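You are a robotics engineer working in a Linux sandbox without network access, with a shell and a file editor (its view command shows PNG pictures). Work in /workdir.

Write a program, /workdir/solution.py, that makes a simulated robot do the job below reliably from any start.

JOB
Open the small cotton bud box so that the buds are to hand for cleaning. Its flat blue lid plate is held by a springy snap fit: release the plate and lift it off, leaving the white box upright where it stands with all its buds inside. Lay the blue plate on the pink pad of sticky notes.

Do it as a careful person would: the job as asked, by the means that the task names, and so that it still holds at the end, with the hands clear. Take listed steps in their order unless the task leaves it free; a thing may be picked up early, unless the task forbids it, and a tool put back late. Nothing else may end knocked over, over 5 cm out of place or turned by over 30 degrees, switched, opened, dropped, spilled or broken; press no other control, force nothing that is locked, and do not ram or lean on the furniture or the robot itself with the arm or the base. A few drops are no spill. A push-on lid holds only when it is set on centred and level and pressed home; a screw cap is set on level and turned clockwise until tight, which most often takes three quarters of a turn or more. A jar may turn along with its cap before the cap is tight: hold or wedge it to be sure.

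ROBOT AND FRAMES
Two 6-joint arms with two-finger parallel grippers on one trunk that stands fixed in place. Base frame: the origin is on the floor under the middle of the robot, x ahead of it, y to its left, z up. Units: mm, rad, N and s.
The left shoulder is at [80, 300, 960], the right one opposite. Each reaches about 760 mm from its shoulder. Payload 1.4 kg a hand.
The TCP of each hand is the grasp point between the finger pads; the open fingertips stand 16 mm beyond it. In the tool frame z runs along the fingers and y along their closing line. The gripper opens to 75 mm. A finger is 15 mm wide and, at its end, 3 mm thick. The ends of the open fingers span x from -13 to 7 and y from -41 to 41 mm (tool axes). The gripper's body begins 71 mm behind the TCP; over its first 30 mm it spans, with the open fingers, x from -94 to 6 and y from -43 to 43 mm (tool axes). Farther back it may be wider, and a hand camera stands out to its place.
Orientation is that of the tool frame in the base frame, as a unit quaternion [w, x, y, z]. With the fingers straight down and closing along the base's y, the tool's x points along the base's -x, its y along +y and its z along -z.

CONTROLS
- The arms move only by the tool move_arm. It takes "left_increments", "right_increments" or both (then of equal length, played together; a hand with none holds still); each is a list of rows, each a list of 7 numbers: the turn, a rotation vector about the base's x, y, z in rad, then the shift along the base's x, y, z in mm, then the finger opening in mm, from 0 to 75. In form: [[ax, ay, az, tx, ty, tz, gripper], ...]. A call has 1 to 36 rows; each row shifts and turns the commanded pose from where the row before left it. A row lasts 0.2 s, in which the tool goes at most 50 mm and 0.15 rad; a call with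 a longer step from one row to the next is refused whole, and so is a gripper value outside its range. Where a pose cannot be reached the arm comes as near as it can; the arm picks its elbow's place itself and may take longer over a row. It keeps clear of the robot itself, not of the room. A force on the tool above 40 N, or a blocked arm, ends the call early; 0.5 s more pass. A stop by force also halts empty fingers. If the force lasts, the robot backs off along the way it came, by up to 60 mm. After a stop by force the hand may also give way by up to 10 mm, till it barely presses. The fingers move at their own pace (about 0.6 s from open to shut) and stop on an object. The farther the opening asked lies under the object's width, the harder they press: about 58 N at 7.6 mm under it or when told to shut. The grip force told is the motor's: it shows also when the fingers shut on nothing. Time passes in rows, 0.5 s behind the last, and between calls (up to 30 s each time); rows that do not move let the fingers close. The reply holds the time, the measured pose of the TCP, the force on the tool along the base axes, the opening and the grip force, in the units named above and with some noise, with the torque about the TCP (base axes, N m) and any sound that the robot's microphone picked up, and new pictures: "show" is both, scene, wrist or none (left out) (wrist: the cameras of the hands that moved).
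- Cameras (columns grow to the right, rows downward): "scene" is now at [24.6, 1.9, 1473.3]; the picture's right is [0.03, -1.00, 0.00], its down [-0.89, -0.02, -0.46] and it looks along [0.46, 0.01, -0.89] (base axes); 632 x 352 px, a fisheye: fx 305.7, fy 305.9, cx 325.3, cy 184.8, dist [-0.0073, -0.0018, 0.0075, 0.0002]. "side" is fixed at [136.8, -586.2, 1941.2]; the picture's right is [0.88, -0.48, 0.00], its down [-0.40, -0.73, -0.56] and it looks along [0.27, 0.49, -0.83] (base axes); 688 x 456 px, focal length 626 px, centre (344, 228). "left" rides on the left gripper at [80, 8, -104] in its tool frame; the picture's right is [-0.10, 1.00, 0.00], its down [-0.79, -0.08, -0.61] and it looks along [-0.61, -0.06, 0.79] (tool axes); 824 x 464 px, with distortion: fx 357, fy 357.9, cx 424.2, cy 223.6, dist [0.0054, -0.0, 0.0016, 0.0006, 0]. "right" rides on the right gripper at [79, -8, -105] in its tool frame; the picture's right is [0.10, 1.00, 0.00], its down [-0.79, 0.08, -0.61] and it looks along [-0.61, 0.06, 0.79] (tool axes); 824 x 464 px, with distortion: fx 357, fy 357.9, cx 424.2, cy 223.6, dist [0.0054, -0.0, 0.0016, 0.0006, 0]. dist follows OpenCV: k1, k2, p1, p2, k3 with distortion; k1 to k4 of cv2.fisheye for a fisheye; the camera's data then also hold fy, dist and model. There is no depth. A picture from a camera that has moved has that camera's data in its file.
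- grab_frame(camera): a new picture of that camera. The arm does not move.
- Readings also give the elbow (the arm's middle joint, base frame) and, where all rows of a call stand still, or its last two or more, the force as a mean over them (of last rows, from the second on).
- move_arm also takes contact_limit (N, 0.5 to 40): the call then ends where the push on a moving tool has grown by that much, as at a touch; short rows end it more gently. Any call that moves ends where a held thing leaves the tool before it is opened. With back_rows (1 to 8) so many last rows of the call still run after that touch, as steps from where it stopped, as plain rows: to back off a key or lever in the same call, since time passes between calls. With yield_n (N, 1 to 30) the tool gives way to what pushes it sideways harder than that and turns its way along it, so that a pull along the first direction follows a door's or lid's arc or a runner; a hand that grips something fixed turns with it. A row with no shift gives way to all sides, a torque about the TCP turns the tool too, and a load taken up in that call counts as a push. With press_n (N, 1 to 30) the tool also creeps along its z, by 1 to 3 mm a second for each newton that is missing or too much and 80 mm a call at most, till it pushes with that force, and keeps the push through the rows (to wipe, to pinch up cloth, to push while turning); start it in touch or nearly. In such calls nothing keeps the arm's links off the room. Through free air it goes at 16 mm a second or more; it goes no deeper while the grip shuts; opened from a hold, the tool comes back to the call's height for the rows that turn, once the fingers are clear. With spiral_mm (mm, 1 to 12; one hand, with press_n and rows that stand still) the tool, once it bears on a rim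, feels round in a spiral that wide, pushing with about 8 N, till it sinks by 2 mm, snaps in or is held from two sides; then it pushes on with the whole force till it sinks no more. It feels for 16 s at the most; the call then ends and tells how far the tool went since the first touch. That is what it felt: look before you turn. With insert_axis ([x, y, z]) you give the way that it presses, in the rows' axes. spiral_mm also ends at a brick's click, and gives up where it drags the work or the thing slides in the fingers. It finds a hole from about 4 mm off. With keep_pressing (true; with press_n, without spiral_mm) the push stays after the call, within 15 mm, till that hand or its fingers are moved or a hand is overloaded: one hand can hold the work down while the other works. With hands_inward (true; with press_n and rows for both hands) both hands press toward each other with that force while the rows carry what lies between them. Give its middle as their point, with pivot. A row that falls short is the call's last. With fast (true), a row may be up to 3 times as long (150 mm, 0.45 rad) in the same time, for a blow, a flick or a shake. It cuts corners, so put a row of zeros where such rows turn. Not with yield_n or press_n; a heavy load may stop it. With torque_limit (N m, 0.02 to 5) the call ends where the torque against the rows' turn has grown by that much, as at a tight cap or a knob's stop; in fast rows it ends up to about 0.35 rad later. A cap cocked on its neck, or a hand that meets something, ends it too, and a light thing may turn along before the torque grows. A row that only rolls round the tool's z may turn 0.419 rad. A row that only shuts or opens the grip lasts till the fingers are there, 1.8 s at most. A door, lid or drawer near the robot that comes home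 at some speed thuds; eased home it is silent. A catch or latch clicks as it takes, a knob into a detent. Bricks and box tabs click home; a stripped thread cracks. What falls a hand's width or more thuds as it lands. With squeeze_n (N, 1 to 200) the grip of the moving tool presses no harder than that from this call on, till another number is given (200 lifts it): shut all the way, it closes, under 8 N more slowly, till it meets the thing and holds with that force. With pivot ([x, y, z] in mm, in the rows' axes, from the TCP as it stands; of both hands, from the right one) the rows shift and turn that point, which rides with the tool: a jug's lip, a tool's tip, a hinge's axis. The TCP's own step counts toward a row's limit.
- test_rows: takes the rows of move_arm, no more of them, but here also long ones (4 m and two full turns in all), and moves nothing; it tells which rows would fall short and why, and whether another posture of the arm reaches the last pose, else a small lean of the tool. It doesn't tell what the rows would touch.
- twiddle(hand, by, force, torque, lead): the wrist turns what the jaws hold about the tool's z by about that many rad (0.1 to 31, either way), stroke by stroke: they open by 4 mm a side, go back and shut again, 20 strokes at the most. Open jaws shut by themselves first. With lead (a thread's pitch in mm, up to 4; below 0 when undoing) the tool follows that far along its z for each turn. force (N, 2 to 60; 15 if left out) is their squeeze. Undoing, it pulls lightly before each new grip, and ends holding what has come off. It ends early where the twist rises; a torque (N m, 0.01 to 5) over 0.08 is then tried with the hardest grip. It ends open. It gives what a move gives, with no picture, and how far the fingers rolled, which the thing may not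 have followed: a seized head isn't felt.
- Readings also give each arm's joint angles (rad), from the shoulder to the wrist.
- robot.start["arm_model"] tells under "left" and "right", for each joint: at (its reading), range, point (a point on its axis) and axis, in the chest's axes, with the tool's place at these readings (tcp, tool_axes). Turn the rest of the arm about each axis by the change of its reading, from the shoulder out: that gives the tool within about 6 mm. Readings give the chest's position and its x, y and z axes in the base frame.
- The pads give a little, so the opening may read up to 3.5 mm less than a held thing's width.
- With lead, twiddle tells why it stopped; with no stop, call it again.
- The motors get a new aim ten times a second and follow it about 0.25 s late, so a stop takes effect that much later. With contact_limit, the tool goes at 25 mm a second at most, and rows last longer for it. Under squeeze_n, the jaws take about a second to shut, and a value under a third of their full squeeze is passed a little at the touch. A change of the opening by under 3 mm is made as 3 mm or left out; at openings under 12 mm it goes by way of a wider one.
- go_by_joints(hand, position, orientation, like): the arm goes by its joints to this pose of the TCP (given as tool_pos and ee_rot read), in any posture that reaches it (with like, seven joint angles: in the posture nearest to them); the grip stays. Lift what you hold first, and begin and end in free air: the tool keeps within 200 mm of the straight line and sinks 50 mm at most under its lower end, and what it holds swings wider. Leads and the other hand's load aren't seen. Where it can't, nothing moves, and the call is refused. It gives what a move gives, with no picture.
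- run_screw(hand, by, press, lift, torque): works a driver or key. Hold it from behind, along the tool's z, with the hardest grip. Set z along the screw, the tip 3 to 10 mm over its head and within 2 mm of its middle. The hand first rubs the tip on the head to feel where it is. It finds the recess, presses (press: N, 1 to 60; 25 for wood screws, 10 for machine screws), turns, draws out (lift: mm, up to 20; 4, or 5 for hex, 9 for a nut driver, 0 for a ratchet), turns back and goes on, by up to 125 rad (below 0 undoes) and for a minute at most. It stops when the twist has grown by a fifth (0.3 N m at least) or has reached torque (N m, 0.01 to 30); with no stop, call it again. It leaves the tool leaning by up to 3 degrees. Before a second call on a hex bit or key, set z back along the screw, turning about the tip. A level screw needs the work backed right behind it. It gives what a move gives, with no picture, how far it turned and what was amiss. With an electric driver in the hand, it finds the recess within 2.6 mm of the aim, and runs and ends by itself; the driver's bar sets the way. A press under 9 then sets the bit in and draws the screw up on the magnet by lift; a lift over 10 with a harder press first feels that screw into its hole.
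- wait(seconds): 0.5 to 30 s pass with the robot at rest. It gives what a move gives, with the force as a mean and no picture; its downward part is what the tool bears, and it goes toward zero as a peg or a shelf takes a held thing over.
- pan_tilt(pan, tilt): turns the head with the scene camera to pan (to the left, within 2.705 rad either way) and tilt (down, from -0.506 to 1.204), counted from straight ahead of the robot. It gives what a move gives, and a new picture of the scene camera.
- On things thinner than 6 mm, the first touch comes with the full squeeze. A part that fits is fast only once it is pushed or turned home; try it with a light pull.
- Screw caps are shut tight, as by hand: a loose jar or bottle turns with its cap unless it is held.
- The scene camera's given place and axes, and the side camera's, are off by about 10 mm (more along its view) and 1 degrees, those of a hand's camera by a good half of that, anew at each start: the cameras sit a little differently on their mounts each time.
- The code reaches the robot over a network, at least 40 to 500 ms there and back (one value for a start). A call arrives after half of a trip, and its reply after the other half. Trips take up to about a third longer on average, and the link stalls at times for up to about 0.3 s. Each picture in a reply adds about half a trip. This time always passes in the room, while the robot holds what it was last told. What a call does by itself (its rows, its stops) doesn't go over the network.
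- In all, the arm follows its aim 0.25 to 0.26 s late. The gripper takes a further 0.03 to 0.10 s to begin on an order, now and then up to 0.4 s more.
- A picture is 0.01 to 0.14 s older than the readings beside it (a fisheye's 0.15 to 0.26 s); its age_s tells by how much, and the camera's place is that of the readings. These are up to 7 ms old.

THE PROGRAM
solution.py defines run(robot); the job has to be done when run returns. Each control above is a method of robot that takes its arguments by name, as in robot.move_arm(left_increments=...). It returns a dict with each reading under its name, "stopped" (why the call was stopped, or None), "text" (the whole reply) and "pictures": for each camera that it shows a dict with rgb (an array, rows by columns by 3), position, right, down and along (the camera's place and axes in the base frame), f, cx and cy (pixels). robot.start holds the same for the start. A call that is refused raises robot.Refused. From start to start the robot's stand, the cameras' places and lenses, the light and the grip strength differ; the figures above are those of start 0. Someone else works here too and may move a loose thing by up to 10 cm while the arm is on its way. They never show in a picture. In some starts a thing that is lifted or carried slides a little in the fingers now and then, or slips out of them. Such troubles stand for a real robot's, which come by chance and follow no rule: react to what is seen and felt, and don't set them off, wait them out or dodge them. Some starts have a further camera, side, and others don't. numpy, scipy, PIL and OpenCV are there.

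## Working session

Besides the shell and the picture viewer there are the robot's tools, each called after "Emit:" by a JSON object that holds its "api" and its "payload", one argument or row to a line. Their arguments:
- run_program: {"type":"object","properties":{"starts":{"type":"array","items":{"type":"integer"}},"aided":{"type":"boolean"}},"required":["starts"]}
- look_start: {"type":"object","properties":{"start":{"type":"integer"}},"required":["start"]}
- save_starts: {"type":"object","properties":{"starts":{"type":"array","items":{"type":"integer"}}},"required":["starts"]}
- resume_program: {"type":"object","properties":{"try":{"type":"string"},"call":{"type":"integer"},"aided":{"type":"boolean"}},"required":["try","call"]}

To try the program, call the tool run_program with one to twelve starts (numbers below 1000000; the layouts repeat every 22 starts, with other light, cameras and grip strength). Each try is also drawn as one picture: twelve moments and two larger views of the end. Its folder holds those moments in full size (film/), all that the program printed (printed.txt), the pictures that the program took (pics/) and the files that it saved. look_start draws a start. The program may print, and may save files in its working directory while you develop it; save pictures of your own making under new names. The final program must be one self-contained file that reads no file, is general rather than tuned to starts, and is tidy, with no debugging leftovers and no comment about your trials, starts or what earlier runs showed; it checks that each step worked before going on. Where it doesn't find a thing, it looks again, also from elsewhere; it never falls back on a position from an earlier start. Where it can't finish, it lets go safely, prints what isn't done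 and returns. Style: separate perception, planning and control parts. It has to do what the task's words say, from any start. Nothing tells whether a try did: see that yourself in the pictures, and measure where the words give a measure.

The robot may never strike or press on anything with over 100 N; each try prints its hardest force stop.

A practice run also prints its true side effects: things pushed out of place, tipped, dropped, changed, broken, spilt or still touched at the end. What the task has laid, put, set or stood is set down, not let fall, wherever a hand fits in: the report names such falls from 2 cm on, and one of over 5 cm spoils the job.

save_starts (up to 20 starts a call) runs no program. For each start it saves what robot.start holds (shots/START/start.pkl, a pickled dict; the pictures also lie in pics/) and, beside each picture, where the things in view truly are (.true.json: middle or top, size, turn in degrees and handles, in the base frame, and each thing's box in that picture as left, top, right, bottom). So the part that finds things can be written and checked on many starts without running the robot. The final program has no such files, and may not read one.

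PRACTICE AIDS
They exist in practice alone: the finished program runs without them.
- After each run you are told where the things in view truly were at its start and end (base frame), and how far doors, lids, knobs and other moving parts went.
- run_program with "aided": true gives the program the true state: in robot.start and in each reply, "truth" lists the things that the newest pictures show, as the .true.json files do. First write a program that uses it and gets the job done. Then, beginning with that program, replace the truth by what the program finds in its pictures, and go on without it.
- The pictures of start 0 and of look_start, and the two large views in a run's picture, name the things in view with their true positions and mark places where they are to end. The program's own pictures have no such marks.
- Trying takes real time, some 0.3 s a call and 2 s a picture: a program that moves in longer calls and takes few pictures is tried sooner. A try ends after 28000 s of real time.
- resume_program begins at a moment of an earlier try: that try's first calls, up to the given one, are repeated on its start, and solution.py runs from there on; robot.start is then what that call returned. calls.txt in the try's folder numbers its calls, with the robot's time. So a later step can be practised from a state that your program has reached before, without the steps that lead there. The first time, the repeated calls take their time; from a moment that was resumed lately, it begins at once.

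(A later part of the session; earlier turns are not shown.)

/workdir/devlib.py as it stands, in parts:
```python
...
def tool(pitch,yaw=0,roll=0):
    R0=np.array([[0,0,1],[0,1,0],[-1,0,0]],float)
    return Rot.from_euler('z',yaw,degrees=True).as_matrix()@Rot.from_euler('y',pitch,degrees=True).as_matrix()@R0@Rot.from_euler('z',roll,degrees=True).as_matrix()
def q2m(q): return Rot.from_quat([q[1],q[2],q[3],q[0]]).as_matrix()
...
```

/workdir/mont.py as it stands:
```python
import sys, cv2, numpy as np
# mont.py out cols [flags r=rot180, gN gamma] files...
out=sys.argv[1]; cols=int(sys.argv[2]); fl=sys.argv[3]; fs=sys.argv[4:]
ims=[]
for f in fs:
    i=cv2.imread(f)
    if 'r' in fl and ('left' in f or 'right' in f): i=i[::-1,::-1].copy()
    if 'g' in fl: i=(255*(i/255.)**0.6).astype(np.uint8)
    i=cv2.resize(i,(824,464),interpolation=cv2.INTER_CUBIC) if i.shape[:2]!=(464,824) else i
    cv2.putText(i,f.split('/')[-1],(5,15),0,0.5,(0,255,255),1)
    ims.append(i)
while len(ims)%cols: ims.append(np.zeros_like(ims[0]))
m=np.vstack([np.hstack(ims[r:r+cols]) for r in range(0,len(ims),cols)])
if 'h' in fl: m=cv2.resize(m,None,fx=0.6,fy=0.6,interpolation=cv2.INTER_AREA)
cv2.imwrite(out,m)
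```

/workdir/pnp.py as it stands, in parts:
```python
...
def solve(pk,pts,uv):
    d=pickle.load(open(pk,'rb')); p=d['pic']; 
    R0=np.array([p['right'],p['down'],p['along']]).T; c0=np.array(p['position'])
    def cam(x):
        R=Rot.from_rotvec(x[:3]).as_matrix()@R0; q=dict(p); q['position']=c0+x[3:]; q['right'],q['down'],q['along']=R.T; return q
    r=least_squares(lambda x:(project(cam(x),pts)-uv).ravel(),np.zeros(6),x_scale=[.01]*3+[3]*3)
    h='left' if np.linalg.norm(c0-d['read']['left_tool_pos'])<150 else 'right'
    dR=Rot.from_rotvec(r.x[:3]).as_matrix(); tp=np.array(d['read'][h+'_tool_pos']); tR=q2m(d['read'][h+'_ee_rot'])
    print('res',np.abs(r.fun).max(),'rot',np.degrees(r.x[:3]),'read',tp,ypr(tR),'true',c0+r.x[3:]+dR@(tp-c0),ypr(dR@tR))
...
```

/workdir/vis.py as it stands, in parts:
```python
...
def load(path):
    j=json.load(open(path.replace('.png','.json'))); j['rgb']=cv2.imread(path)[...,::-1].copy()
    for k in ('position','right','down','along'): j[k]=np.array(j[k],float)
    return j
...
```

View /workdir/m0.png

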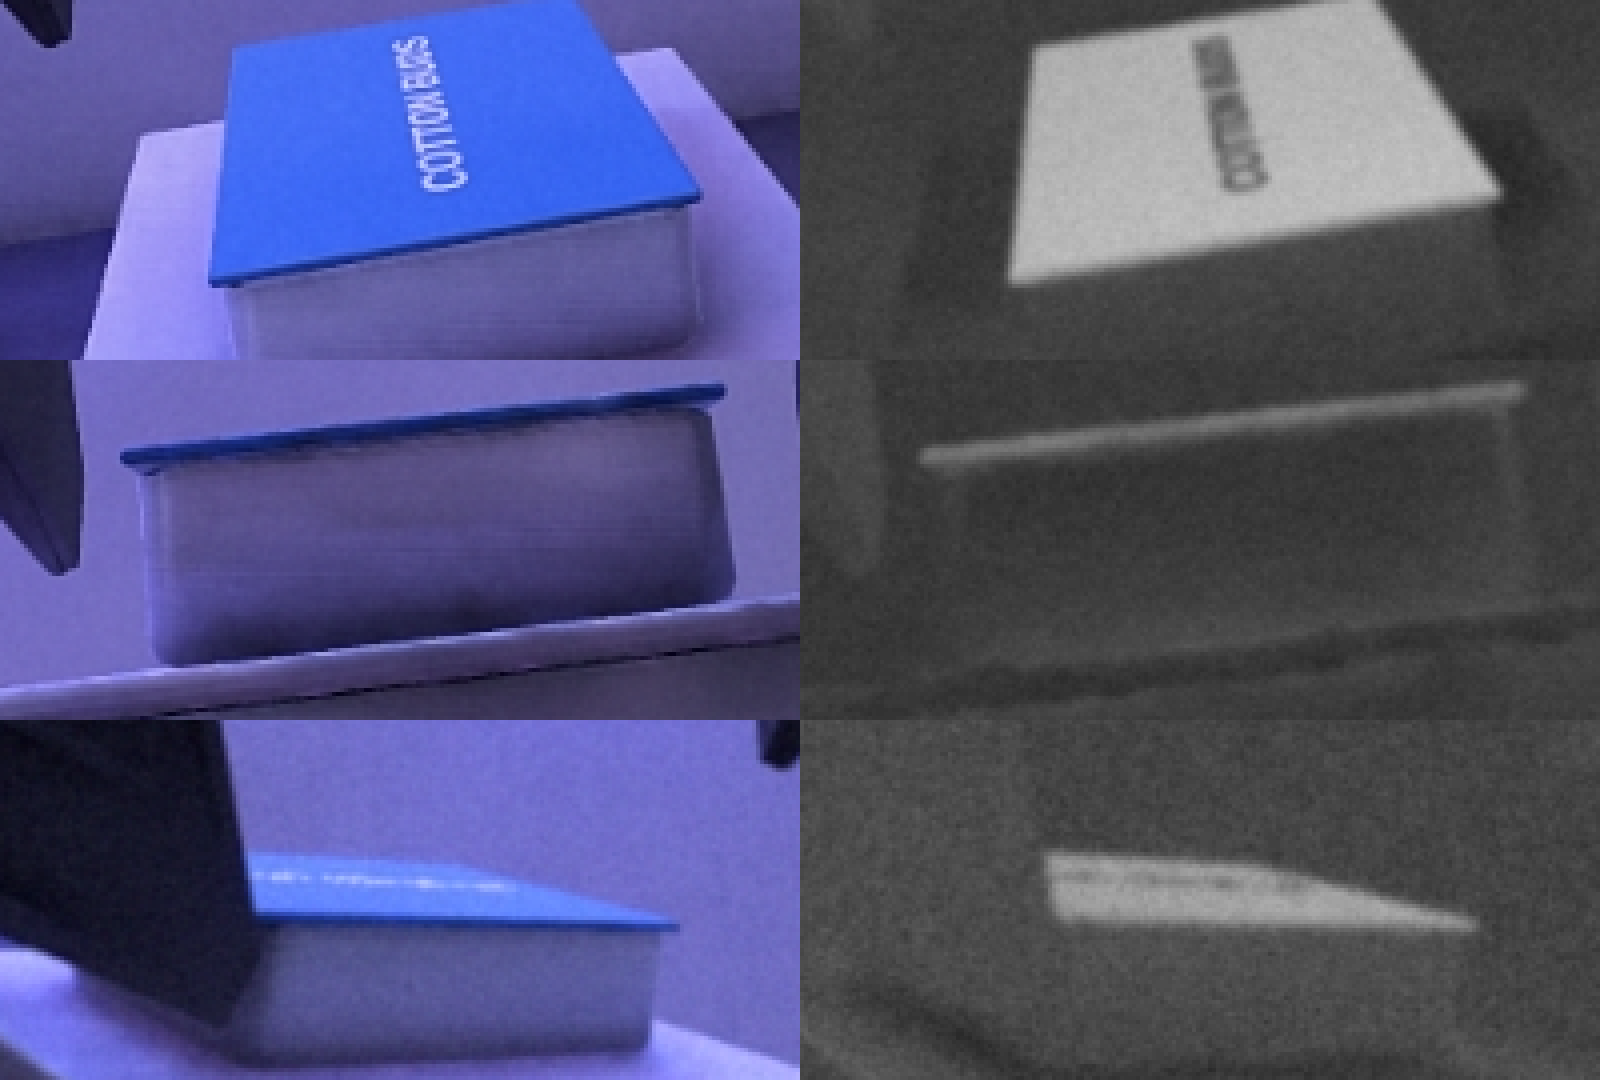

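```bash
mkdir -p /workdir/src; cd /workdir/src; cat > a_geom.py <<'E'
import cv2
import numpy as np
from scipy.ndimage import map_coordinates
from scipy.optimize import least_squares
from scipy.spatial.transform import Rotation

# ---------------------------------------------------------------- geometry
# Poses are 4 x 4 matrices; lengths are in mm.

LEVEL_TOOL = np.array([[0., 0., 1.], [0., 1., 0.], [-1., 0., 0.]])  # fingers ahead, camera below


def pose(position=(0, 0, 0), rotation=np.eye(3)):
    result = np.eye(4)
    result[:3, :3], result[:3, 3] = rotation, position
    return result


def turn(vector):
    return Rotation.from_rotvec(vector).as_matrix()


def turn_between(start, end):
    """Rotation vector, in the outer frame, that leads from one pose to another."""
    return Rotation.from_matrix(end[:3, :3] @ start[:3, :3].T).as_rotvec()


def apply(frame, points):
    return np.asarray(points, float) @ frame[:3, :3].T + frame[:3, 3]


def nudged(frame, shift=(0, 0, 0), spin=(0, 0, 0)):
    """The pose shifted along, and turned in place about, the outer frame's axes."""
    return pose(frame[:3, 3] + shift, turn(spin) @ frame[:3, :3])


def tool_axes(pitch, yaw=0.0, roll=0.0):
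    """Tool orientation from degrees: pitch below the level, yaw to the left, roll about the fingers."""
    return Rotation.from_euler("ZYX", [yaw, pitch, roll], degrees=True).as_matrix() @ LEVEL_TOOL


def heading(frame):
    return np.arctan2(frame[1, 0], frame[0, 0])


def block_corners(size):
    """Corners of a block whose top face is centred on the origin."""
    length, width, height = size
    return np.array([(a * length / 2, b * width / 2, z) for z in (0, -height)
                     for a, b in ((-1, -1), (1, -1), (1, 1), (-1, 1))])

E
cat > b_perc.py <<'E'

# -------------------------------------------------------------- perception

LID_SIZE = (92.0, 68.0, 1.5)
PAD_SIZE = (76.0, 76.0, 10.0)
FINGERTIP = np.array([5.0, 0.0, 16.0])   # midway between the fingers' ends, in the tool frame
TIP_THICKNESS = 2.6


class View:
    """A picture with its camera model; `shift` corrects the camera's place."""

    def __init__(self, picture, shift=(0, 0, 0)):
        self.rgb = picture["rgb"].astype(np.float32)
        axes = np.array([picture["right"], picture["down"], picture["along"]], float).T
        self.pose = pose(np.array(picture["position"]) + shift, Rotation.from_matrix(axes).as_matrix())
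        self.matrix = np.array([[picture["f"], 0, picture["cx"]],
                                [0, picture.get("fy", picture["f"]), picture["cy"]], [0, 0, 1]], float)
        self.dist = np.array(picture.get("dist", np.zeros(5)), float)
        self.fisheye = picture.get("model") == "fisheye"

    def project(self, points):
        local = apply(np.linalg.inv(self.pose), np.atleast_2d(points))[None]
        model = cv2.fisheye if self.fisheye else cv2
        return model.projectPoints(local, np.zeros(3), np.zeros(3), self.matrix, self.dist)[0].reshape(-1, 2)

    def rays(self, pixels):
        """Directions through these pixels, scaled to a depth of one."""
        model = cv2.fisheye if self.fisheye else cv2
        flat = model.undistortPoints(np.array(pixels, float).reshape(1, -1, 2), self.matrix, self.dist).reshape(-1, 2)
        return np.column_stack([flat, np.ones(len(flat))]) @ self.pose[:3, :3].T

    def blueness(self):
        return self.rgb[..., 1] - self.rgb[..., 0]

    def pinkness(self):
        return self.rgb[..., 0] - self.rgb[..., 1]


def sample(image, pixels):
    return map_coordinates(image, [pixels[..., 1], pixels[..., 0]], order=1, mode="nearest")


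def patches(colour, level, least_area):
    """Pixel lists of the connected patches in which the colour map exceeds a level."""
    mask = (cv2.GaussianBlur(colour, (0, 0), 0.8) > level).astype(np.uint8)
    count, labels, stats, _ = cv2.connectedComponentsWithStats(mask)
    return [np.argwhere(labels == i)[:, ::-1].astype(float) for i in range(1, count)
            if stats[i, cv2.CC_STAT_AREA] >= least_area]


def varied(guess, view, change):
    """A thing's pose when the camera's pose is off by a turn (rad) and the thing's place by a shift."""
    eye = view.pose[:3, 3]
    rotation = turn(change[:3])
    return pose(eye + rotation @ (guess[:3, 3] - eye) + change[3:], rotation @ guess[:3, :3])


def fit_extent(view, pixels, size, guess, spread):
    """Pose of a block whose picture reaches as far as the patch in every direction, and the misfit in pixels."""
    angles = np.linspace(0, 2 * np.pi, 24, endpoint=False)
    directions = np.array([np.cos(angles), np.sin(angles)])
    extent = (pixels @ directions).max(0) + 0.5
    corners = block_corners(size)

    def misfit(change):
        return (view.project(apply(varied(guess, view, change), corners)) @ directions).max(0) - extent

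    change = least_squares(lambda c: np.r_[misfit(c), c / spread], np.zeros(6), x_scale=spread).x
    return change, np.sqrt(np.mean(misfit(change) ** 2))


def outline_samples(view, frame, size):
    """Points along a block's outline in the picture (block frame), with their outward normals."""
    corners = block_corners(size)
    pixels = view.project(apply(frame, corners))
    hull = cv2.convexHull(pixels.astype(np.float32), returnPoints=False).ravel()
    points, normals, weights = [], [], []
    for a, b in zip(hull, np.roll(hull, -1)):
        along = pixels[b] - pixels[a]
        length = np.linalg.norm(along)
        if length < 1.5:
            continue
        normal = np.array([along[1], -along[0]]) / length
        normal *= np.sign(normal @ (pixels[a] - pixels.mean(0)))
        parts = np.linspace(3 / length, 1 - 3 / length, int(length / 3)) if length > 12 else [0.5]
        for part in parts:
            points.append(corners[a] + part * (corners[b] - corners[a]))
            normals.append(normal)
            weights.append(1.0 if length > 12 else 2.5)
    return np.array(points), np.array(normals), np.array(weights)


def fit_outline(view, colour, size, guess, change, spread, contrast):
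    """Refines a block's pose on the colour edges round it. Gives the change and the share of the outline found."""
    smooth = cv2.GaussianBlur(colour, (0, 0), 0.7)
    light = view.rgb.mean(2)
    found = 0.0
    for reach in (5.0, 3.5, 2.5, 2.5):
        frame = varied(guess, view, change)
        points, normals, weights = outline_samples(view, frame, size)
        pixels = view.project(apply(frame, points))
        steps = np.arange(-reach, reach + 0.01, 0.25)
        lines = pixels[:, None] + steps[None, :, None] * normals[:, None]
        fall = sample(smooth, lines - normals[:, None]) - sample(smooth, lines + normals[:, None])
        peak = fall.max(1)
        crest = np.clip(fall - 0.6 * peak[:, None], 0, None) + 1e-9
        offsets = (crest * steps).sum(1) / crest.sum(1)
        hidden = sample(light, pixels + 5 * normals) < 0.3 * np.median(light)
        inside = np.all((pixels > 3) & (pixels < np.array(colour.shape[::-1]) - 4), axis=1)
        good = (peak > contrast) & ~hidden & inside
        if good.sum() < 10:
            return change, 0.0
        edges = pixels + offsets[:, None] * normals

        def misfit(c):
            return ((view.project(apply(varied(guess, view, c), points[good])) - edges[good]) * normals[good]).sum(1)

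        def cost(c):
            error = misfit(c)
            return np.r_[weights[good] * error / np.sqrt(1 + np.abs(error) / 0.7), c / spread]

        change = least_squares(cost, change, x_scale=spread).x
        found = np.sum(np.abs(misfit(change)) < 1.0) / len(points)
    return change, found


def locate(view, colour, level, size, guess, degrees, millimetres):
    """Pose of a coloured block that is expected near a guess, or None."""
    spread = np.r_[np.radians(np.broadcast_to(degrees, 3)), np.broadcast_to(millimetres, 3)]
    expected = view.project(apply(guess, block_corners(size)))
    span = np.ptp(expected, axis=0).max()
    best = None
    for pixels in patches(colour, level, span):
        if not 0.45 * span < np.ptp(pixels, axis=0).max() < 2.2 * span:
            continue
        change, error = fit_extent(view, pixels, size, guess, spread)
        if error > 2 + 0.04 * span:
            continue
        change, found = fit_outline(view, colour, size, guess, change, spread, 0.6 * level)
        if found > 0.55 and (best is None or found > best[0]):
            best = found, varied(guess, view, change)
    return None if best is None else best[1]


def camera_shift(view, tool, opening):
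    """How far the hand camera sits from its given place (tool axes), told by where it sees the fingertips."""
    half = np.array([0, (opening + TIP_THICKNESS) / 2, 0])
    light = cv2.GaussianBlur(view.rgb.mean(2), (0, 0), 0.7)
    rays = []
    for tip in (FINGERTIP - half, FINGERTIP + half):
        expected, root = view.project(apply(tool, [tip, tip - [8, 0, 30]]))
        outward = (expected - root) / np.linalg.norm(expected - root)
        corner = np.int32(expected) - 55
        window = light[corner[1]:corner[1] + 110, corner[0]:corner[0] + 110]
        finger, behind = np.percentile(window, [3, 70])
        dark = patches(-window, -(finger + behind) / 2, 150)
        if behind < 1.6 * finger or not dark:
            return None
        pixels = max(dark, key=len) + corner
        reach = pixels @ outward
        end = pixels[reach > reach.max() - 2.0]
        if np.ptp(end, axis=0).max() > 14:
            return None
        rays.append(view.rays([end.mean(0) + 1.2 * outward])[0] @ tool[:3, :3])
    depths = np.linalg.lstsq(np.column_stack([-rays[0], rays[1]]), 2 * half, rcond=None)[0]
    eye = FINGERTIP - (depths[0] * rays[0] + depths[1] * rays[1]) / 2
    shift = eye - apply(np.linalg.inv(tool), view.pose[:3, 3])
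    return shift if np.linalg.norm(shift) < 25 else None

E
cd ..; cat > t1.py <<'E'
import pickle,time
exec(open('src/a_geom.py').read()); exec(open('src/b_perc.py').read())
from devlib import q2m,ypr
for f,h in [('004_start0/a1','left'),('004_start0/a2','left'),('004_start0/a3','left'),('004_start0/a4','left'),('005_start0/b1','left'),('006_start0/c1l','left'),('006_start0/c3l','left'),('006_start0/c1','right'),('004_start0/a5','right'),('004_start0/a6','right'),('004_start0/a7','right')]:
    d=pickle.load(open(f'runs/{f}.pkl','rb')); r=d['read']; T=pose(r[h+'_tool_pos'],q2m(r[h+'_ee_rot']))
    v=View(d['pic']); sh=camera_shift(v,T,r[h+'_grip_width'])
    t=time.time()
    L=locate(v,v.blueness(),10,LID_SIZE,pose((680,70,934)),4,15)
    print(f,sh,None if L is None else (L[:3,3],np.degrees(turn_between(np.eye(4),L))),round(time.time()-t,2))
E
python3 t1.py
```

```text
004_start0/a1 [-17.18  -1.8    0.19] (array([684.11,  61.96, 933.41]), array([-4.38, -0.79,  1.44])) 0.04
004_start0/a2 [-6.14  1.5  -6.1 ] (array([685.98,  64.22, 934.69]), array([-4.48, -1.02,  1.24])) 0.03
004_start0/a3 [-6.17  1.64 -6.14] (array([684.21,  63.65, 939.3 ]), array([-4.82, -1.42,  0.27])) 0.03
004_start0/a4 [-6.1   0.68 -6.48] (array([671.9 ,  63.53, 945.21]), array([ -4.62, -11.33,  -0.52])) 0.04
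005_start0/b1 [-6.18  1.44 -6.46] (array([670.61,  63.72, 943.2 ]), array([-4.76, -8.81, -0.65])) 0.04
006_start0/c1l [-6.31  1.4  -6.78] None 0.0
006_start0/c3l [-6.12  1.3  -6.26] None 0.0
006_start0/c1 None (array([668.44,  71.12, 912.78]), array([1.24, 2.56, 0.15])) 0.09
004_start0/a5 None (array([678.55,  66.4 , 924.92]), array([ 1.85,  2.75, -0.36])) 0.12
004_start0/a6 None (array([676.26,  65.86, 924.14]), array([ 1.93,  2.82, -0.24])) 0.06
004_start0/a7 None (array([683.73,  76.72, 916.69]), array([1.43, 2.79, 1.15])) 0.05
```

```bash
cd /workdir/src; python3 - <<'E'
s=open('b_perc.py').read()
s=s.replace('''def fit_extent(view, pixels, size, guess, spread):''','''def visible_corners(view, frame, size):
    """Corners of those faces of a block that face the camera; its underside never shows."""
    eye = apply(np.linalg.inv(frame), view.pose[:3, 3])
    corners = block_corners(size)
    facing = (corners[:, :2] * np.sign(eye[:2]) > 0) & (np.abs(eye[:2]) > np.array(size[:2]) / 2)
    keep = facing.any(1) | ((corners[:, 2] == 0) & (eye[2] > 0))
    return corners[keep] if keep.any() else corners


def fit_extent(view, pixels, size, guess, spread):''')
s=s.replace('''    corners = block_corners(size)

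    def misfit(change):
        return (view.project(apply(varied(guess, view, change), corners)) @ directions).max(0) - extent
''','''
    def misfit(change):
        frame = varied(guess, view, change)
        return (view.project(apply(frame, visible_corners(view, frame, size))) @ directions).max(0) - extent
''')
s=s.replace('''    corners = block_corners(size)
    pixels = view.project(apply(frame, corners))
    hull''','''    corners = visible_corners(view, frame, size)
    pixels = view.project(apply(frame, corners))
    hull''')
open('b_perc.py','w').write(s)
E
cat > c_arm.py <<'E'

# ----------------------------------------------------------------- control

OPEN = 75.0


class Failure(Exception):
    """A step did not work and cannot be repeated."""


class Kinematics:
    """The six moving joints of one arm, from the robot's own model of it."""

    def __init__(self, start, hand):
        model = start["arm_model"][hand]
        self.used = [i for i, axis in enumerate(model["axis"]) if np.any(axis)]
        axes = np.array(model["axis"], float)[self.used]
        self.axes = axes / np.linalg.norm(axes, axis=1, keepdims=True)
        self.points = np.array(model["point"], float)[self.used]
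        self.rest = np.array(model["at"], float)[self.used]
        self.low, self.high = np.array(model["range"], float)[self.used].T
        self.chest = pose(start["chest position"], np.array(start["chest axes"], float).T)
        self.tool = pose(model["tcp"], Rotation.from_matrix(np.array(model["tool_axes"]).T).as_matrix())

    def forward(self, angles):
        """Tool pose and its Jacobian."""
        frame, axes, points = self.chest, [], []
        for axis, point, rotation in zip(self.axes, self.points, turn(self.axes * (angles - self.rest)[:, None])):
            axes.append(frame[:3, :3] @ axis)
            points.append(apply(frame, point))
            frame = frame @ pose(point - rotation @ point, rotation)
        frame = frame @ self.tool
        return frame, np.vstack([np.cross(axes, frame[:3, 3] - np.array(points)).T, np.array(axes).T])

    def inverse(self, target, angles):
        """Joint angles for a tool pose, sought from the given ones, and how far off they leave it."""
        scale = np.array([1, 1, 1, 200, 200, 200.0])
        for _ in range(40):
            frame, jacobian = self.forward(angles)
            error = scale * np.r_[target[:3, 3] - frame[:3, 3], turn_between(frame, target)]
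            if np.linalg.norm(error) < 0.01:
                break
            jacobian = scale[:, None] * jacobian
            step = np.linalg.solve(jacobian.T @ jacobian + 4 * np.eye(6), jacobian.T @ error)
            angles = np.clip(angles + step * min(1, 0.3 / np.abs(step).max()), self.low, self.high)
        return angles, np.linalg.norm(error)


class Link:
    """The robot, with its newest readings."""

    def __init__(self, robot):
        self.robot, self.reply = robot, robot.start

    def call(self, name, **arguments):
        self.reply = getattr(self.robot, name)(**arguments)
        return self.reply


class Arm:
    """One arm with its gripper and camera. Each joint is commanded ahead by as much as its friction holds it back."""

    FRICTION = np.array([4.5, 17.0, 11.0, 10.0, 7.0, 3.0]) / 1000   # rad

    def __init__(self, link, hand):
        self.link, self.hand = link, hand
        self.model = Kinematics(link.reply, hand)
        self.command = self.tool()
        self.opening = OPEN
        self.shift = np.zeros(3)
        self.lag = np.array([-self.FRICTION, self.FRICTION])

    def read(self, name):
        return self.link.reply[f"{self.hand}_{name}"]

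    def tool(self):
        w, x, y, z = self.read("ee_rot")
        return pose(self.read("tool_pos"), Rotation.from_quat([x, y, z, w]).as_matrix())

    def angles(self, frame=None):
        near = np.array(self.read("joint angles"))[self.model.used]
        return self.model.inverse(self.tool() if frame is None else frame, near)[0]

    def look(self):
        picture = self.link.call("grab_frame", camera=self.hand)["pictures"][self.hand]
        return View(picture, self.tool()[:3, :3] @ self.shift)

    def send(self, commands, **options):
        """Plays commanded poses, one a row. Tells whether all of them were played."""
        rows, last = [], self.command
        for command in commands:
            spin, shift = turn_between(last, command), command[:3, 3] - last[:3, 3]
            parts = int(max(np.linalg.norm(spin) / 0.145, np.linalg.norm(shift) / 48)) + 1
            rows += [[*map(float, spin / parts), *map(float, shift / parts), self.opening]] * parts
            last = command
        for first in range(0, len(rows), 36):
            if self.link.call("move_arm", **{f"{self.hand}_increments": rows[first:first + 36]}, **options)["stopped"]:
                self.command = self.tool()
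                return False
        self.command = last
        return True

    def joint_path(self, target, step):
        """Joint angles along the straight way to a pose, from where the tool is."""
        start, angles = self.tool(), [self.angles()]
        shift, spin = target[:3, 3] - start[:3, 3], turn_between(start, target)
        count = int(max(np.linalg.norm(shift), 250 * np.linalg.norm(spin)) / step) + 1
        for part in np.arange(1, count + 1) / count:
            found, error = self.model.inverse(nudged(start, part * shift, part * spin), angles[-1])
            if error > 1:
                raise Failure(f"the {self.hand} hand cannot reach {np.round(target[:3, 3])}")
            angles.append(found)
        return np.array(angles)

    def move(self, target, step=25.0, **options):
        """Straight to a pose, `step` mm a row."""
        path = self.joint_path(target, step)
        side, commands = np.zeros(6), []
        for before, angles in zip(path, path[1:]):
            side = np.clip(side + (angles - before) / 0.0012, -1, 1)
            commands.append(self.model.forward(angles + self.lag.mean(0) + side * np.diff(self.lag, axis=0)[0] / 2)[0])
        if not self.send(commands + commands[-1:], **options):
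            return False
        self.learn_lag(path[0], side)
        return True

    def learn_lag(self, before, side):
        angles = self.angles()
        behind = self.angles(self.command) - angles
        for joint in np.flatnonzero(np.abs(side) == 1):
            index = int(side[joint] > 0)
            surprise = behind[joint] - self.lag[index, joint]
            moved = (angles[joint] - before[joint]) * side[joint] > 0.001
            if moved or surprise * side[joint] > 0:
                self.lag[index, joint] += np.clip(0.6 * surprise, -0.006, 0.006)

    def miss(self, target):
        """How far the tool is from a pose; a degree counts as 1.5 mm."""
        tool = self.tool()
        return max(np.linalg.norm(target[:3, 3] - tool[:3, 3]), 86 * np.linalg.norm(turn_between(tool, target)))

    def reach(self, target, step=25.0, within=1.0, tries=5):
        """Moves, and corrects until the tool is read at the pose."""
        for _ in range(tries):
            if self.miss(target) < within:
                break
            if not self.move(target, step):
                raise Failure(f"the {self.hand} arm was stopped: {self.link.reply['stopped']}")
            step = min(step, 4.0)

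    def grip(self, opening, squeeze=200, rows=1):
        self.opening = float(opening)
        self.send([self.command] * rows, squeeze_n=squeeze)

E
cat > z_dev.py <<'E'

import pickle
np.set_printoptions(precision=1,suppress=True,linewidth=170)
def ypr(T):
    y,p,r=Rotation.from_matrix(T[:3,:3]@LEVEL_TOOL.T).as_euler('ZYX',degrees=True); return np.array([p,y,r])
def show(arm,tag,L=None):
    T=arm.tool(); extra=''
    if L is not None:
        rel=np.linalg.inv(L)@T; extra=f' rel {rel[:3,3]} {ypr(rel)}'
    rep=arm.link.reply
    snd=[l for l in rep['text'].split('\n') if not l.startswith(('left','right','time_s','chest','head'))]
    print(f"{tag} {arm.hand} t{rep['time_s']} {T[:3,3]} {ypr(T)}{extra} F{arm.read('wrist_force')} w{arm.read('grip_width')} g{arm.read('grip_force')}",rep['stopped'] or '',snd or '')
def truth(link,names=('cotton bud box','cotton bud box lid','beige toner tub','toner tub lid')):
    r=link.call('grab_frame',camera='side' if 'side' in link.robot.start['pictures'] else 'scene')
    tr=r.get('truth') or []
    if isinstance(tr,dict): tr=tr.get('things',[])
    print('      ',' | '.join(f"{t['name'][-7:]} {t['centre']} y{t.get('yaw')} t{t.get('tilt')}" for t in tr if t['name'] in names))
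    return {t['name']:t for t in tr}
def snap(arm,name):
    v=arm.look(); pickle.dump(dict(pic=arm.link.reply['pictures'][arm.hand],tool=arm.tool(),shift=arm.shift,w=arm.read('grip_width')),open(name+'.pkl','wb')); return v
def see_lid(arm,L,deg,mm,name='v'):
    v=snap(arm,name); N=locate(v,v.blueness(),10,LID_SIZE,L,deg,mm)
    if N is None: print('   lid not found',name); return L
    print('   lid',name,N[:3,3],np.degrees(turn_between(np.eye(4),N))); return N
E
cat > ../body.py <<'E'
def run(robot):
    link=Link(robot); A=Arm(link,'left'); B=Arm(link,'right')
    link.call('pan_tilt',pan=0.05,tilt=0.8)
    c=np.array(truth(link)['cotton bud box lid']['centre'])
    for arm,s in ((A,1),(B,-1)):
        arm.move(pose((420,300*s,980),tool_axes(70))); show(arm,'up')
        arm.move(pose((560,230*s,1080),tool_axes(15,-10*s))); show(arm,'cal')
        v=snap(arm,'cal'+arm.hand); arm.shift=camera_shift(v,arm.tool(),arm.read('grip_width')); print(arm.shift)
    B.move(pose(c+(-70,-190,30),tool_axes(25,60)))
    L=pose(c+(0,0,2))
    A.move(L@pose((-110,0,75),tool_axes(40))); L=see_lid(A,L,4,15,'v1')
    A.reach(L@pose((-100,0,55),tool_axes(38))); L=see_lid(A,L,2,5,'v2'); show(A,'',L)
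    for k in range(2):
        T=L@pose((-75,0,3),tool_axes(20))
        for i in range(4):
            A.move(T,10); show(A,'try',L); print(1000*A.lag.ravel())
        L=see_lid(A,L,(2,0.5,0.5),4,f'v3{k}'); show(A,'',L)
    T=L@pose((-22,0,1),tool_axes(20))
    A.move(T,3); show(A,'in',L); A.reach(T); show(A,'in',L)
    see_lid(A,L,(2,0.5,0.5),4,'v4'); snap(B,'b'); truth(link)
    A.grip(0,15,rows=3); show(A,'grip',L); snap(A,'a'); snap(B,'b'); truth(link)
    A.move(nudged(A.tool(),(0,0,10)),2); show(A,'lift',L); snap(A,'a'); snap(B,'b'); truth(link)
E
cd ..; cat > mk.sh <<'E'
cd /workdir; cat src/a_geom.py src/b_perc.py src/c_arm.py src/z_dev.py ${1:-body.py} > solution.py
E
sh mk.sh; python3 t1.py
```

```text
004_start0/a1 [-17.18  -1.8    0.19] (array([684.11,  61.96, 933.41]), array([-4.38, -0.79,  1.44])) 0.04
004_start0/a2 [-6.14  1.5  -6.1 ] (array([685.98,  64.22, 934.69]), array([-4.48, -1.02,  1.24])) 0.03
004_start0/a3 [-6.17  1.64 -6.14] (array([684.21,  63.65, 939.3 ]), array([-4.82, -1.42,  0.27])) 0.03
004_start0/a4 [-6.1   0.68 -6.48] (array([641.87,  68.82, 929.64]), array([-4.52, -1.02, -1.09])) 0.04
005_start0/b1 [-6.18  1.44 -6.46] (array([642.34,  56.61, 932.38]), array([-4.47, -0.96, -2.15])) 0.04
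006_start0/c1l [-6.31  1.4  -6.78] None 0.0
006_start0/c3l [-6.12  1.3  -6.26] None 0.0
006_start0/c1 None (array([668.44,  71.12, 912.78]), array([1.24, 2.56, 0.15])) 0.11
004_start0/a5 None (array([678.55,  66.4 , 924.92]), array([ 1.85,  2.75, -0.36])) 0.13
004_start0/a6 None (array([676.26,  65.86, 924.14]), array([ 1.93,  2.82, -0.24])) 0.07
004_start0/a7 None (array([683.73,  76.72, 916.69]), array([1.43, 2.79, 1.15])) 0.05
```

Emit:
{"api": "run_program", "payload": {
  "starts": [0],
  "aided": true
}}

```text
start 0: the program crashed; ended at 1 s after 2 calls; force stops 0; side effects: none; picture: runs/007_start0/film.png
truly, at the start (base frame, mm): cotton bud box middle [680.0, 70.0, 921.0], turned 0.0 degrees; black USB plug middle [543.0, 243.0, 804.0], turned -59.0 degrees; black USB lead middle [568.0, 411.0, 802.0]; sticky notes middle [530.0, 70.0, 805.0], turned 0.0 degrees; second white USB plug middle [644.0, 489.0, 804.0], turned -23.0 degrees; white USB lead middle [524.0, 605.0, 809.0]; toner tub lid middle [680.0, 70.0, 907.0], turned 0.0 degrees; cotton bud box lid middle [680.0, 70.0, 932.0], turned 0.0 degrees; beige toner tub middle [680.0, 70.0, 853.0], turned 0.0 degrees; inspection lamp middle [600.0, 623.0, 955.0], turned 20.0 degrees; second black USB plug middle [786.0, 334.0, 804.0], turned -42.0 degrees; dark grey laptop middle [564.0, 280.0, 521.0], turned -90.0 degrees; black laptop lid middle [568.0, 242.0, 510.0], turned to -0.0 degrees (shut 0.0, open 135.0); black laptop middle [568.0, 242.0, 497.0], turned -91.0 degrees
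truly, at the end (base frame, mm): cotton bud box middle [680.0, 70.0, 921.0], turned 0.0 degrees; black USB plug middle [543.0, 243.0, 804.0], turned -59.0 degrees; black USB lead middle [568.0, 411.0, 802.0]; sticky notes middle [530.0, 70.0, 805.0], turned 0.0 degrees; second white USB plug middle [644.0, 489.0, 804.0], turned -23.0 degrees; white USB lead middle [524.0, 605.0, 809.0]; toner tub lid middle [680.0, 70.0, 907.0], turned 0.0 degrees; cotton bud box lid middle [680.0, 70.0, 932.0], turned 0.0 degrees; beige toner tub middle [680.0, 70.0, 853.0], turned 0.0 degrees; inspection lamp middle [600.0, 623.0, 955.0], turned 20.0 degrees; second black USB plug middle [786.0, 334.0, 804.0], turned -42.0 degrees; dark grey laptop middle [564.0, 280.0, 521.0], turned -90.0 degrees; black laptop lid middle [568.0, 242.0, 510.0], turned to -0.0 degrees (shut 0.0, open 135.0); black laptop middle [568.0, 242.0, 497.0], turned -91.0 degrees
truly, parts that move: black laptop lid turns from 0 (shut) to 135 (open) degrees: -0 at the start, -0 to -0 on the way, -0 at the end
       bud box [680.0, 70.0, 921.0] y0.0 t0 | tub lid [680.0, 70.0, 907.0] y0.0 t0 | box lid [680.0, 70.0, 932.0] y0.0 t0 | ner tub [680.0, 70.0, 853.0] y0.0 t0
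Traceback (most recent call last):
  File "solution.py", line 414, in run
    arm.move(pose((420,300*s,980),tool_axes(70))); show(arm,'up')
    ~~~~~~~~^^^^^^^^^^^^^^^^^^^^^^^^^^^^^^^^^^^^^
  File "solution.py", line 347, in move
    path = self.joint_path(target, step)
  File "solution.py", line 335, in joint_path
    start, angles = self.tool(), [self.angles()]
                    ~~~~~~~~~^^
  File "solution.py", line 307, in tool
    w, x, y, z = self.read("ee_rot")
                 ~~~~~~~~~^^^^^^^^^^
  File "solution.py", line 304, in read
    return self.link.reply[f"{self.hand}_{name}"]
           ~~~~~~~~~~~~~~~^^^^^^^^^^^^^^^^^^^^^^^
KeyError: 'left_ee_rot'
```

```bash
cd /workdir; python3 - <<'E'
s=open('src/c_arm.py').read()
s=s.replace('''        self.reply = getattr(self.robot, name)(**arguments)
''','''        self.reply = {**self.reply, **getattr(self.robot, name)(**arguments)}
''')
open('src/c_arm.py','w').write(s)
E
cat > t2.py <<'E'
import pickle,time
exec(open('src/a_geom.py').read()); exec(open('src/b_perc.py').read())
np.set_printoptions(precision=2,suppress=True)
d=pickle.load(open('runs/004_start0/a4.pkl','rb')); v=View(d['pic']); g=pose((680,70,934))
sp=np.r_[np.radians([4]*3),[15]*3]
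for px in patches(v.blueness(),10,100):
    print(len(px),px.min(0),px.max(0))
    ch,e=fit_extent(v,px,LID_SIZE,g,sp); print(ch,e,varied(g,v,ch)[:3,3]); f=varied(g,v,ch)
    print(v.project(apply(f,visible_corners(v,f,LID_SIZE))))
    ch,e=fit_outline(v,v.blueness(),LID_SIZE,g,ch,sp,6); f=varied(g,v,ch); print(ch,e,f[:3,3]); print(v.project(apply(f,visible_corners(v,f,LID_SIZE))))
E
python3 t2.py
```

```text
210 [393. 178.] [482. 192.]
[ -0.08  -0.01   0.   116.93  -3.55  27.01] 0.2893311199951168 [796.77  69.   962.28]
[[392.91 192.98]
 [482.68 179.45]
 [392.54 191.06]
 [482.46 177.46]]
[ -0.08  -0.02  -0.02 -37.48  -0.01  -8.15] 0.668918918918919 [641.87  68.82 929.64]
[[323.55 205.55]
 [541.04 171.52]
 [322.39 200.97]
 [540.71 166.6 ]]
```

```bash
cd /workdir; cat > t2.py <<'E'
import pickle,time
exec(open('src/a_geom.py').read()); exec(open('src/b_perc.py').read())
np.set_printoptions(precision=0,suppress=True,linewidth=200)
for f in ['004_start0/a4','005_start0/b1']:
  d=pickle.load(open(f'runs/{f}.pkl','rb')); v=View(d['pic'])
  b=v.blueness()
  for u in range(360,510,35):
    r=160+np.argmax(b[160:220,u]); print(u,r,b[r-6:r+7,u],v.rgb[r-6:r+7,u,0])
E
python3 t2.py
```

```text
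360 198 [-3. -1.  0.  1.  5.  8. 12.  8.  2. -4. -4. -5. -7.] [ 47.  29.  30.  16.   7.  15.  15.  47.  93. 100.  98.  99. 102.]
395 192 [-6. -4. -4. -1.  6. 10. 12. 10.  4.  0. -4. -5. -5.] [ 70.  76.  53.  35.  18.  15.  23.  31.  79.  97.  98. 102.  98.]
430 187 [-7. -4.  0.  6. 10. 12. 15. 12.  7.  0. -6. -5. -5.] [ 61.  59.  32.  18.  12.  14.  11.  51.  95. 100. 104. 101. 102.]
465 181 [-8. -6. -4.  2.  7. 13. 14. 14. 10.  1. -5. -5. -6.] [ 66.  72.  59.  29.  18.  18.  21.  23.  64.  97.  98. 100. 100.]
500 175 [-5. -2.  0.  4.  7. 12. 14. 13.  9.  5. -2. -6. -6.] [99. 90. 61. 55. 48. 15. 15. 17. 33. 88. 95. 93. 94.]
360 201 [ 0.  3.  3.  4.  5. 10. 15. 12.  9.  3. -4. -5. -6.] [ 50.  36.  36.  69.  42.  18.  20.  17.  56. 105. 114. 114. 115.]
395 198 [-5. -5. -4.  2.  7. 11. 15. 11.  3. -3. -6. -5. -7.] [ 80.  83.  57.  29.  20.  27.  29.  80. 117. 117. 120. 118. 117.]
430 194 [-7. -5.  0.  3. 10. 15. 16. 12.  5. -3. -6. -6. -6.] [ 78.  77.  46.  34.  18.  17.  19.  63. 112. 115. 114. 116. 118.]
465 190 [-5. -2.  1.  7. 12. 14. 17. 14.  4. -4. -5. -7. -8.] [ 60.  48.  38.  35.  18.  20.  20.  46. 101. 112. 112. 112. 112.]
500 186 [-4. -4.  0.  3.  8. 14. 16. 13.  4. -5. -8. -9. -8.] [121.  97.  72.  65.  26.  24.  24.  55. 106. 114. 114. 114. 114.]
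```

```bash
cd /workdir; python3 - <<'E'
s=open('src/b_perc.py').read()
s=s.replace('''        return self.rgb[..., 1] - self.rgb[..., 0]

    def pinkness(self):
        return self.rgb[..., 0] - self.rgb[..., 1]
''','''        """Log of green over red, counted from the picture's usual cast; about 0.5 on the lid."""
        ratio = np.log((self.rgb[..., 1] + 12) / (self.rgb[..., 0] + 12))
        return ratio - np.median(ratio)

    def pinkness(self):
        return -self.blueness()
''')
open('src/b_perc.py','w').write(s)
E
sed -i 's/v.blueness(),10,/v.blueness(),0.2,/' t1.py src/z_dev.py; python3 t1.py; sh mk.sh
```

```text
004_start0/a1 [-17.18  -1.8    0.19] (array([684.81,  61.83, 932.75]), array([-4.36, -1.21,  1.39])) 0.04
004_start0/a2 [-6.14  1.5  -6.1 ] (array([686.5 ,  64.14, 934.22]), array([-4.42, -1.34,  1.18])) 0.04
004_start0/a3 [-6.17  1.64 -6.14] (array([685.31,  62.63, 937.94]), array([-4.92,  0.05, -0.85])) 0.05
004_start0/a4 [-6.1   0.68 -6.48] (array([685.36,  64.52, 939.41]), array([-4.5 , -1.28, -1.06])) 0.04
005_start0/b1 [-6.18  1.44 -6.46] (array([685.53,  65.87, 938.82]), array([-4.59, -1.03, -1.12])) 0.04
006_start0/c1l [-6.31  1.4  -6.78] None 0.0
006_start0/c3l [-6.12  1.3  -6.26] None 0.0
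006_start0/c1 None (array([665.72,  68.2 , 914.77]), array([2.2 , 2.5 , 0.51])) 0.11
004_start0/a5 None (array([673.93,  55.59, 927.16]), array([ 1.95,  2.19, -0.97])) 0.13
004_start0/a6 None None 0.05
004_start0/a7 None (array([675.94,  70.36, 917.56]), array([ 1.59,  2.37, -0.11])) 0.05
```

Emit:
{"api": "run_program", "payload": {
  "starts": [0],
  "aided": true
}}

```text
start 0: the program ran to its end; ended at 41 s after 40 calls; force stops 0; side effects: cotton bud box/cap is still touched; picture: runs/008_start0/film.png
truly, at the start (base frame, mm): cotton bud box middle [680.0, 70.0, 921.0], turned 0.0 degrees; black USB plug middle [543.0, 243.0, 804.0], turned -59.0 degrees; black USB lead middle [568.0, 411.0, 802.0]; sticky notes middle [530.0, 70.0, 805.0], turned 0.0 degrees; second white USB plug middle [644.0, 489.0, 804.0], turned -23.0 degrees; white USB lead middle [524.0, 605.0, 809.0]; toner tub lid middle [680.0, 70.0, 907.0], turned 0.0 degrees; cotton bud box lid middle [680.0, 70.0, 932.0], turned 0.0 degrees; beige toner tub middle [680.0, 70.0, 853.0], turned 0.0 degrees; inspection lamp middle [600.0, 623.0, 955.0], turned 20.0 degrees; second black USB plug middle [786.0, 334.0, 804.0], turned -42.0 degrees; dark grey laptop middle [564.0, 280.0, 521.0], turned -90.0 degrees; black laptop lid middle [568.0, 242.0, 510.0], turned to -0.0 degrees (shut 0.0, open 135.0); black laptop middle [568.0, 242.0, 497.0], turned -91.0 degrees
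truly, at the end (base frame, mm): cotton bud box middle [679.0, 69.0, 926.0], turned 1.0 degrees; cotton bud box lid middle [680.0, 69.0, 937.0], turned 1.0 degrees; toner tub lid middle [680.0, 70.0, 907.0], turned 0.0 degrees; beige toner tub middle [680.0, 70.0, 853.0], turned 0.0 degrees; sticky notes middle [530.0, 70.0, 805.0], turned 0.0 degrees; black USB plug middle [543.0, 243.0, 804.0], turned -59.0 degrees; pen pot middle [860.0, 250.0, 849.0], turned 0.0 degrees; second black USB plug middle [786.0, 334.0, 804.0], turned -42.0 degrees; black USB lead middle [568.0, 411.0, 802.0]; second white USB plug middle [644.0, 489.0, 804.0], turned -23.0 degrees; glue gun middle [632.0, -29.0, 505.0], turned 0.0 degrees
truly, parts that move: black laptop lid turns from 0 (shut) to 135 (open) degrees: -0 at the start, -0 to -0 on the way, -0 at the end
19.9 -0.   0.2] F[0.0, -0.1, 2.7] w75.0 g0.1  
[ -5.4 -14.6 -11.1  -6.1  -4.2  -4.1   1.1  13.3   8.   10.9   5.9   1.6]
try left t26.2 [609.7  66.2 944.7] [19.  -0.5 -4.7] rel [-75.8   1.9   2. ] [20.4  0.3  0.3] F[-0.2, 1.5, -0.9] w75.0 g0.0  
[ -5.4 -14.6 -11.8  -6.1  -4.2  -4.1   2.   13.3   8.    5.6   4.7   1.4]
   lid v30 [680.2  66.4 948.9] [-5.1 -1.6  0.9]
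 left t26.2 [609.7  66.2 944.7] [19.  -0.5 -4.7] rel [-70.6   1.2  -2.2] [20.6  0.5  0.7] F[-0.2, 1.5, -0.9] w75.0 g0.0  ['taken']
try left t27.3 [605.1  65.7 948.3] [18.6 -0.9 -5.2] rel [-75.1   0.5   1.5] [20.3  0.   0.1] F[6.2, -4.2, 0.6] w75.0 g0.0  
[ -5.4 -15.8 -11.8  -8.3  -4.2  -4.1   2.5  13.3   8.6   5.6   4.7   1.7]
try left t28.3 [604.7  66.1 949.3] [18.4 -0.8 -5.2] rel [-75.5   0.8   2.5] [20.   0.   0.1] F[3.7, -2.2, -1.0] w75.0 g0.0  
[ -5.4 -15.  -11.8  -6.8  -4.2  -4.1   2.5  13.3   8.6   5.6   5.1   1.7]
try left t29.3 [605.1  66.  949. ] [18.4 -0.9 -5.3] rel [-75.1   0.7   2.2] [20.  -0.1  0. ] F[-3.9, 2.7, 0.5] w75.0 g0.0  
[ -5.4 -15.  -14.   -6.8  -4.2  -4.1   2.5  13.3   8.6   7.8   5.1   2.7]
try left t30.2 [606.4  64.6 952.9] [18.1 -1.1 -5.6] rel [-73.7  -1.    5.9] [19.8 -0.2 -0.2] F[-0.1, 0.0, -1.1] w75.0 g0.0  
[ -5.4 -15.   -9.6  -6.8  -4.2  -4.1   3.   13.3   8.6   5.9   7.1   2.7]
   lid v31 [680.6  66.  949. ] [-5.  -1.6  0.9]
 left t30.2 [606.4  64.6 952.9] [18.1 -1.1 -5.6] rel [-74.1  -0.6   5.9] [19.8 -0.2 -0.3] F[-0.1, 0.0, -1.1] w75.0 g0.0  ['taken']
in left t34.8 [658.9  67.6 950.4] [17.9 -0.8 -5.6] rel [-21.7   1.8   2.2] [19.5 -0.  -0.3] F[-5.7, 2.5, 0.9] w75.0 g0.0  
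in left t35.8 [658.9  65.4 949.4] [18.3 -0.8 -5.2] rel [-21.7  -0.3   1. ] [20.  -0.   0.1] F[-4.6, 1.9, 0.0] w75.0 g0.1  
   lid v4 [679.3  67.6 947.1] [-4.8 -1.7  1. ]
       bud box [680.0, 70.0, 921.0] y0.0 t0 | box lid [680.0, 70.0, 932.0] y0.0 t0 | tub lid [680.0, 70.0, 907.0] y0.0 t0 | ner tub [680.0, 70.0, 853.0] y0.0 t0
grip left t37.9 [659.1  65.6 949.4] [18.3 -0.8 -5.3] rel [-21.5  -0.1   1. ] [19.9  0.1  0. ] F[-3.9, 2.4, 0.3] w67.3 g15.4  
       bud box [680.0, 68.0, 921.0] y1.0 t0 | box lid [680.0, 68.0, 932.0] y1.0 t0 | tub lid [680.0, 70.0, 907.0] y0.0 t0 | ner tub [680.0, 70.0, 853.0] y0.0 t0
lift left t40.2 [658.9  67.  956.4] [18.7 -0.7 -5. ] rel [-21.5   0.7   8.1] [20.4  0.2  0.3] F[0.3, 0.6, -2.5] w67.3 g15.0  
       bud box [679.0, 69.0, 926.0] y1.0 t1 | box lid [680.0, 69.0, 937.0] y1.0 t1 | tub lid [680.0, 70.0, 907.0] y0.0 t0 | ner tub [680.0, 70.0, 853.0] y0.0 t0
```

```bash
cd /workdir; P=runs/008_start0/pics; head -16 runs/008_start0/printed.txt; python3 mont.py m0.png 2 rg $(ls $P/0*_left.png $P/0*_right.png | grep -v 000_ | tail -4); tail -12 runs/008_start0/calls.txt
```

```text
       bud box [680.0, 70.0, 921.0] y0.0 t0 | tub lid [680.0, 70.0, 907.0] y0.0 t0 | box lid [680.0, 70.0, 932.0] y0.0 t0 | ner tub [680.0, 70.0, 853.0] y0.0 t0
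up left t3.0 [420.5 301.1 982.8] [69.3  0.3  0.3] F[2.6, -0.5, -0.7] w75.0 g0.1  
cal left t5.8 [ 559.5  227.8 1074.4] [ 16.  -10.3  -0.1] F[0.0, 0.6, 2.3] w75.0 g0.1  
[-6.1  1.3 -6.4]
up right t7.5 [ 423.1 -299.1  985.5] [68.7  0.7  0.6] F[4.2, -0.2, 1.3] w75.0 g0.0  
cal right t10.2 [ 559.8 -229.5 1072.2] [16.1  9.9  0.2] F[-1.5, 0.5, -0.1] w75.0 g0.0  
[-12.1  -4.9   5. ]
   lid v1 [684.9  61.6 944. ] [-4.6 -1.3  0.8]
   lid v2 [685.5  65.4 944.7] [-4.7 -1.4  0.9]
 left t20.5 [583.2  64.4 991.9] [37.1 -2.6 -5.7] rel [-101.2   -3.4   49.5] [38.6  0.1  0.2] F[-5.6, 3.4, -2.3] w75.0 g0.1  ['taken']
try left t23.3 [611.7  65.8 947. ] [18.5 -0.5 -5. ] rel [-73.7   1.3   4.2] [19.9  0.2 -0.1] F[1.0, -0.9, 1.8] w75.0 g0.0  
[ -5.4 -14.6 -11.1  -7.   -6.3  -4.1   0.4  13.5   6.   10.9   4.9   1.6]
try left t24.2 [611.3  64.  948.1] [18.4 -0.9 -5.2] rel [-74.1  -0.6   5.2] [19.9 -0.2 -0.2] F[0.4, 0.0, -0.5] w75.0 g0.1  
[ -5.4 -14.6 -11.1  -8.8  -4.2  -4.1   1.1  13.5   8.9  10.9   4.9   1.6]
try left t25.2 [611.   65.2 945.9] [18.5 -0.8 -4.7] rel [-74.4   0.8   3.1] [19.9 -0.   0.2] F[0.0, -0.1, 2.7] w75.0 g0.1  
[ -5.4 -14.6 -11.1  -6.1  -4.2  -4.1   1.1  13.3   8.   10.9   5.9   1.6]
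29 35.8 s move_arm
30 35.8 s grab_frame
31 36.0 s grab_frame
32 36.1 s grab_frame
33 37.9 s move_arm
34 38.0 s grab_frame
35 38.1 s grab_frame
36 38.2 s grab_frame
37 40.2 s move_arm
38 40.3 s grab_frame
39 40.4 s grab_frame
40 40.5 s grab_frame
```

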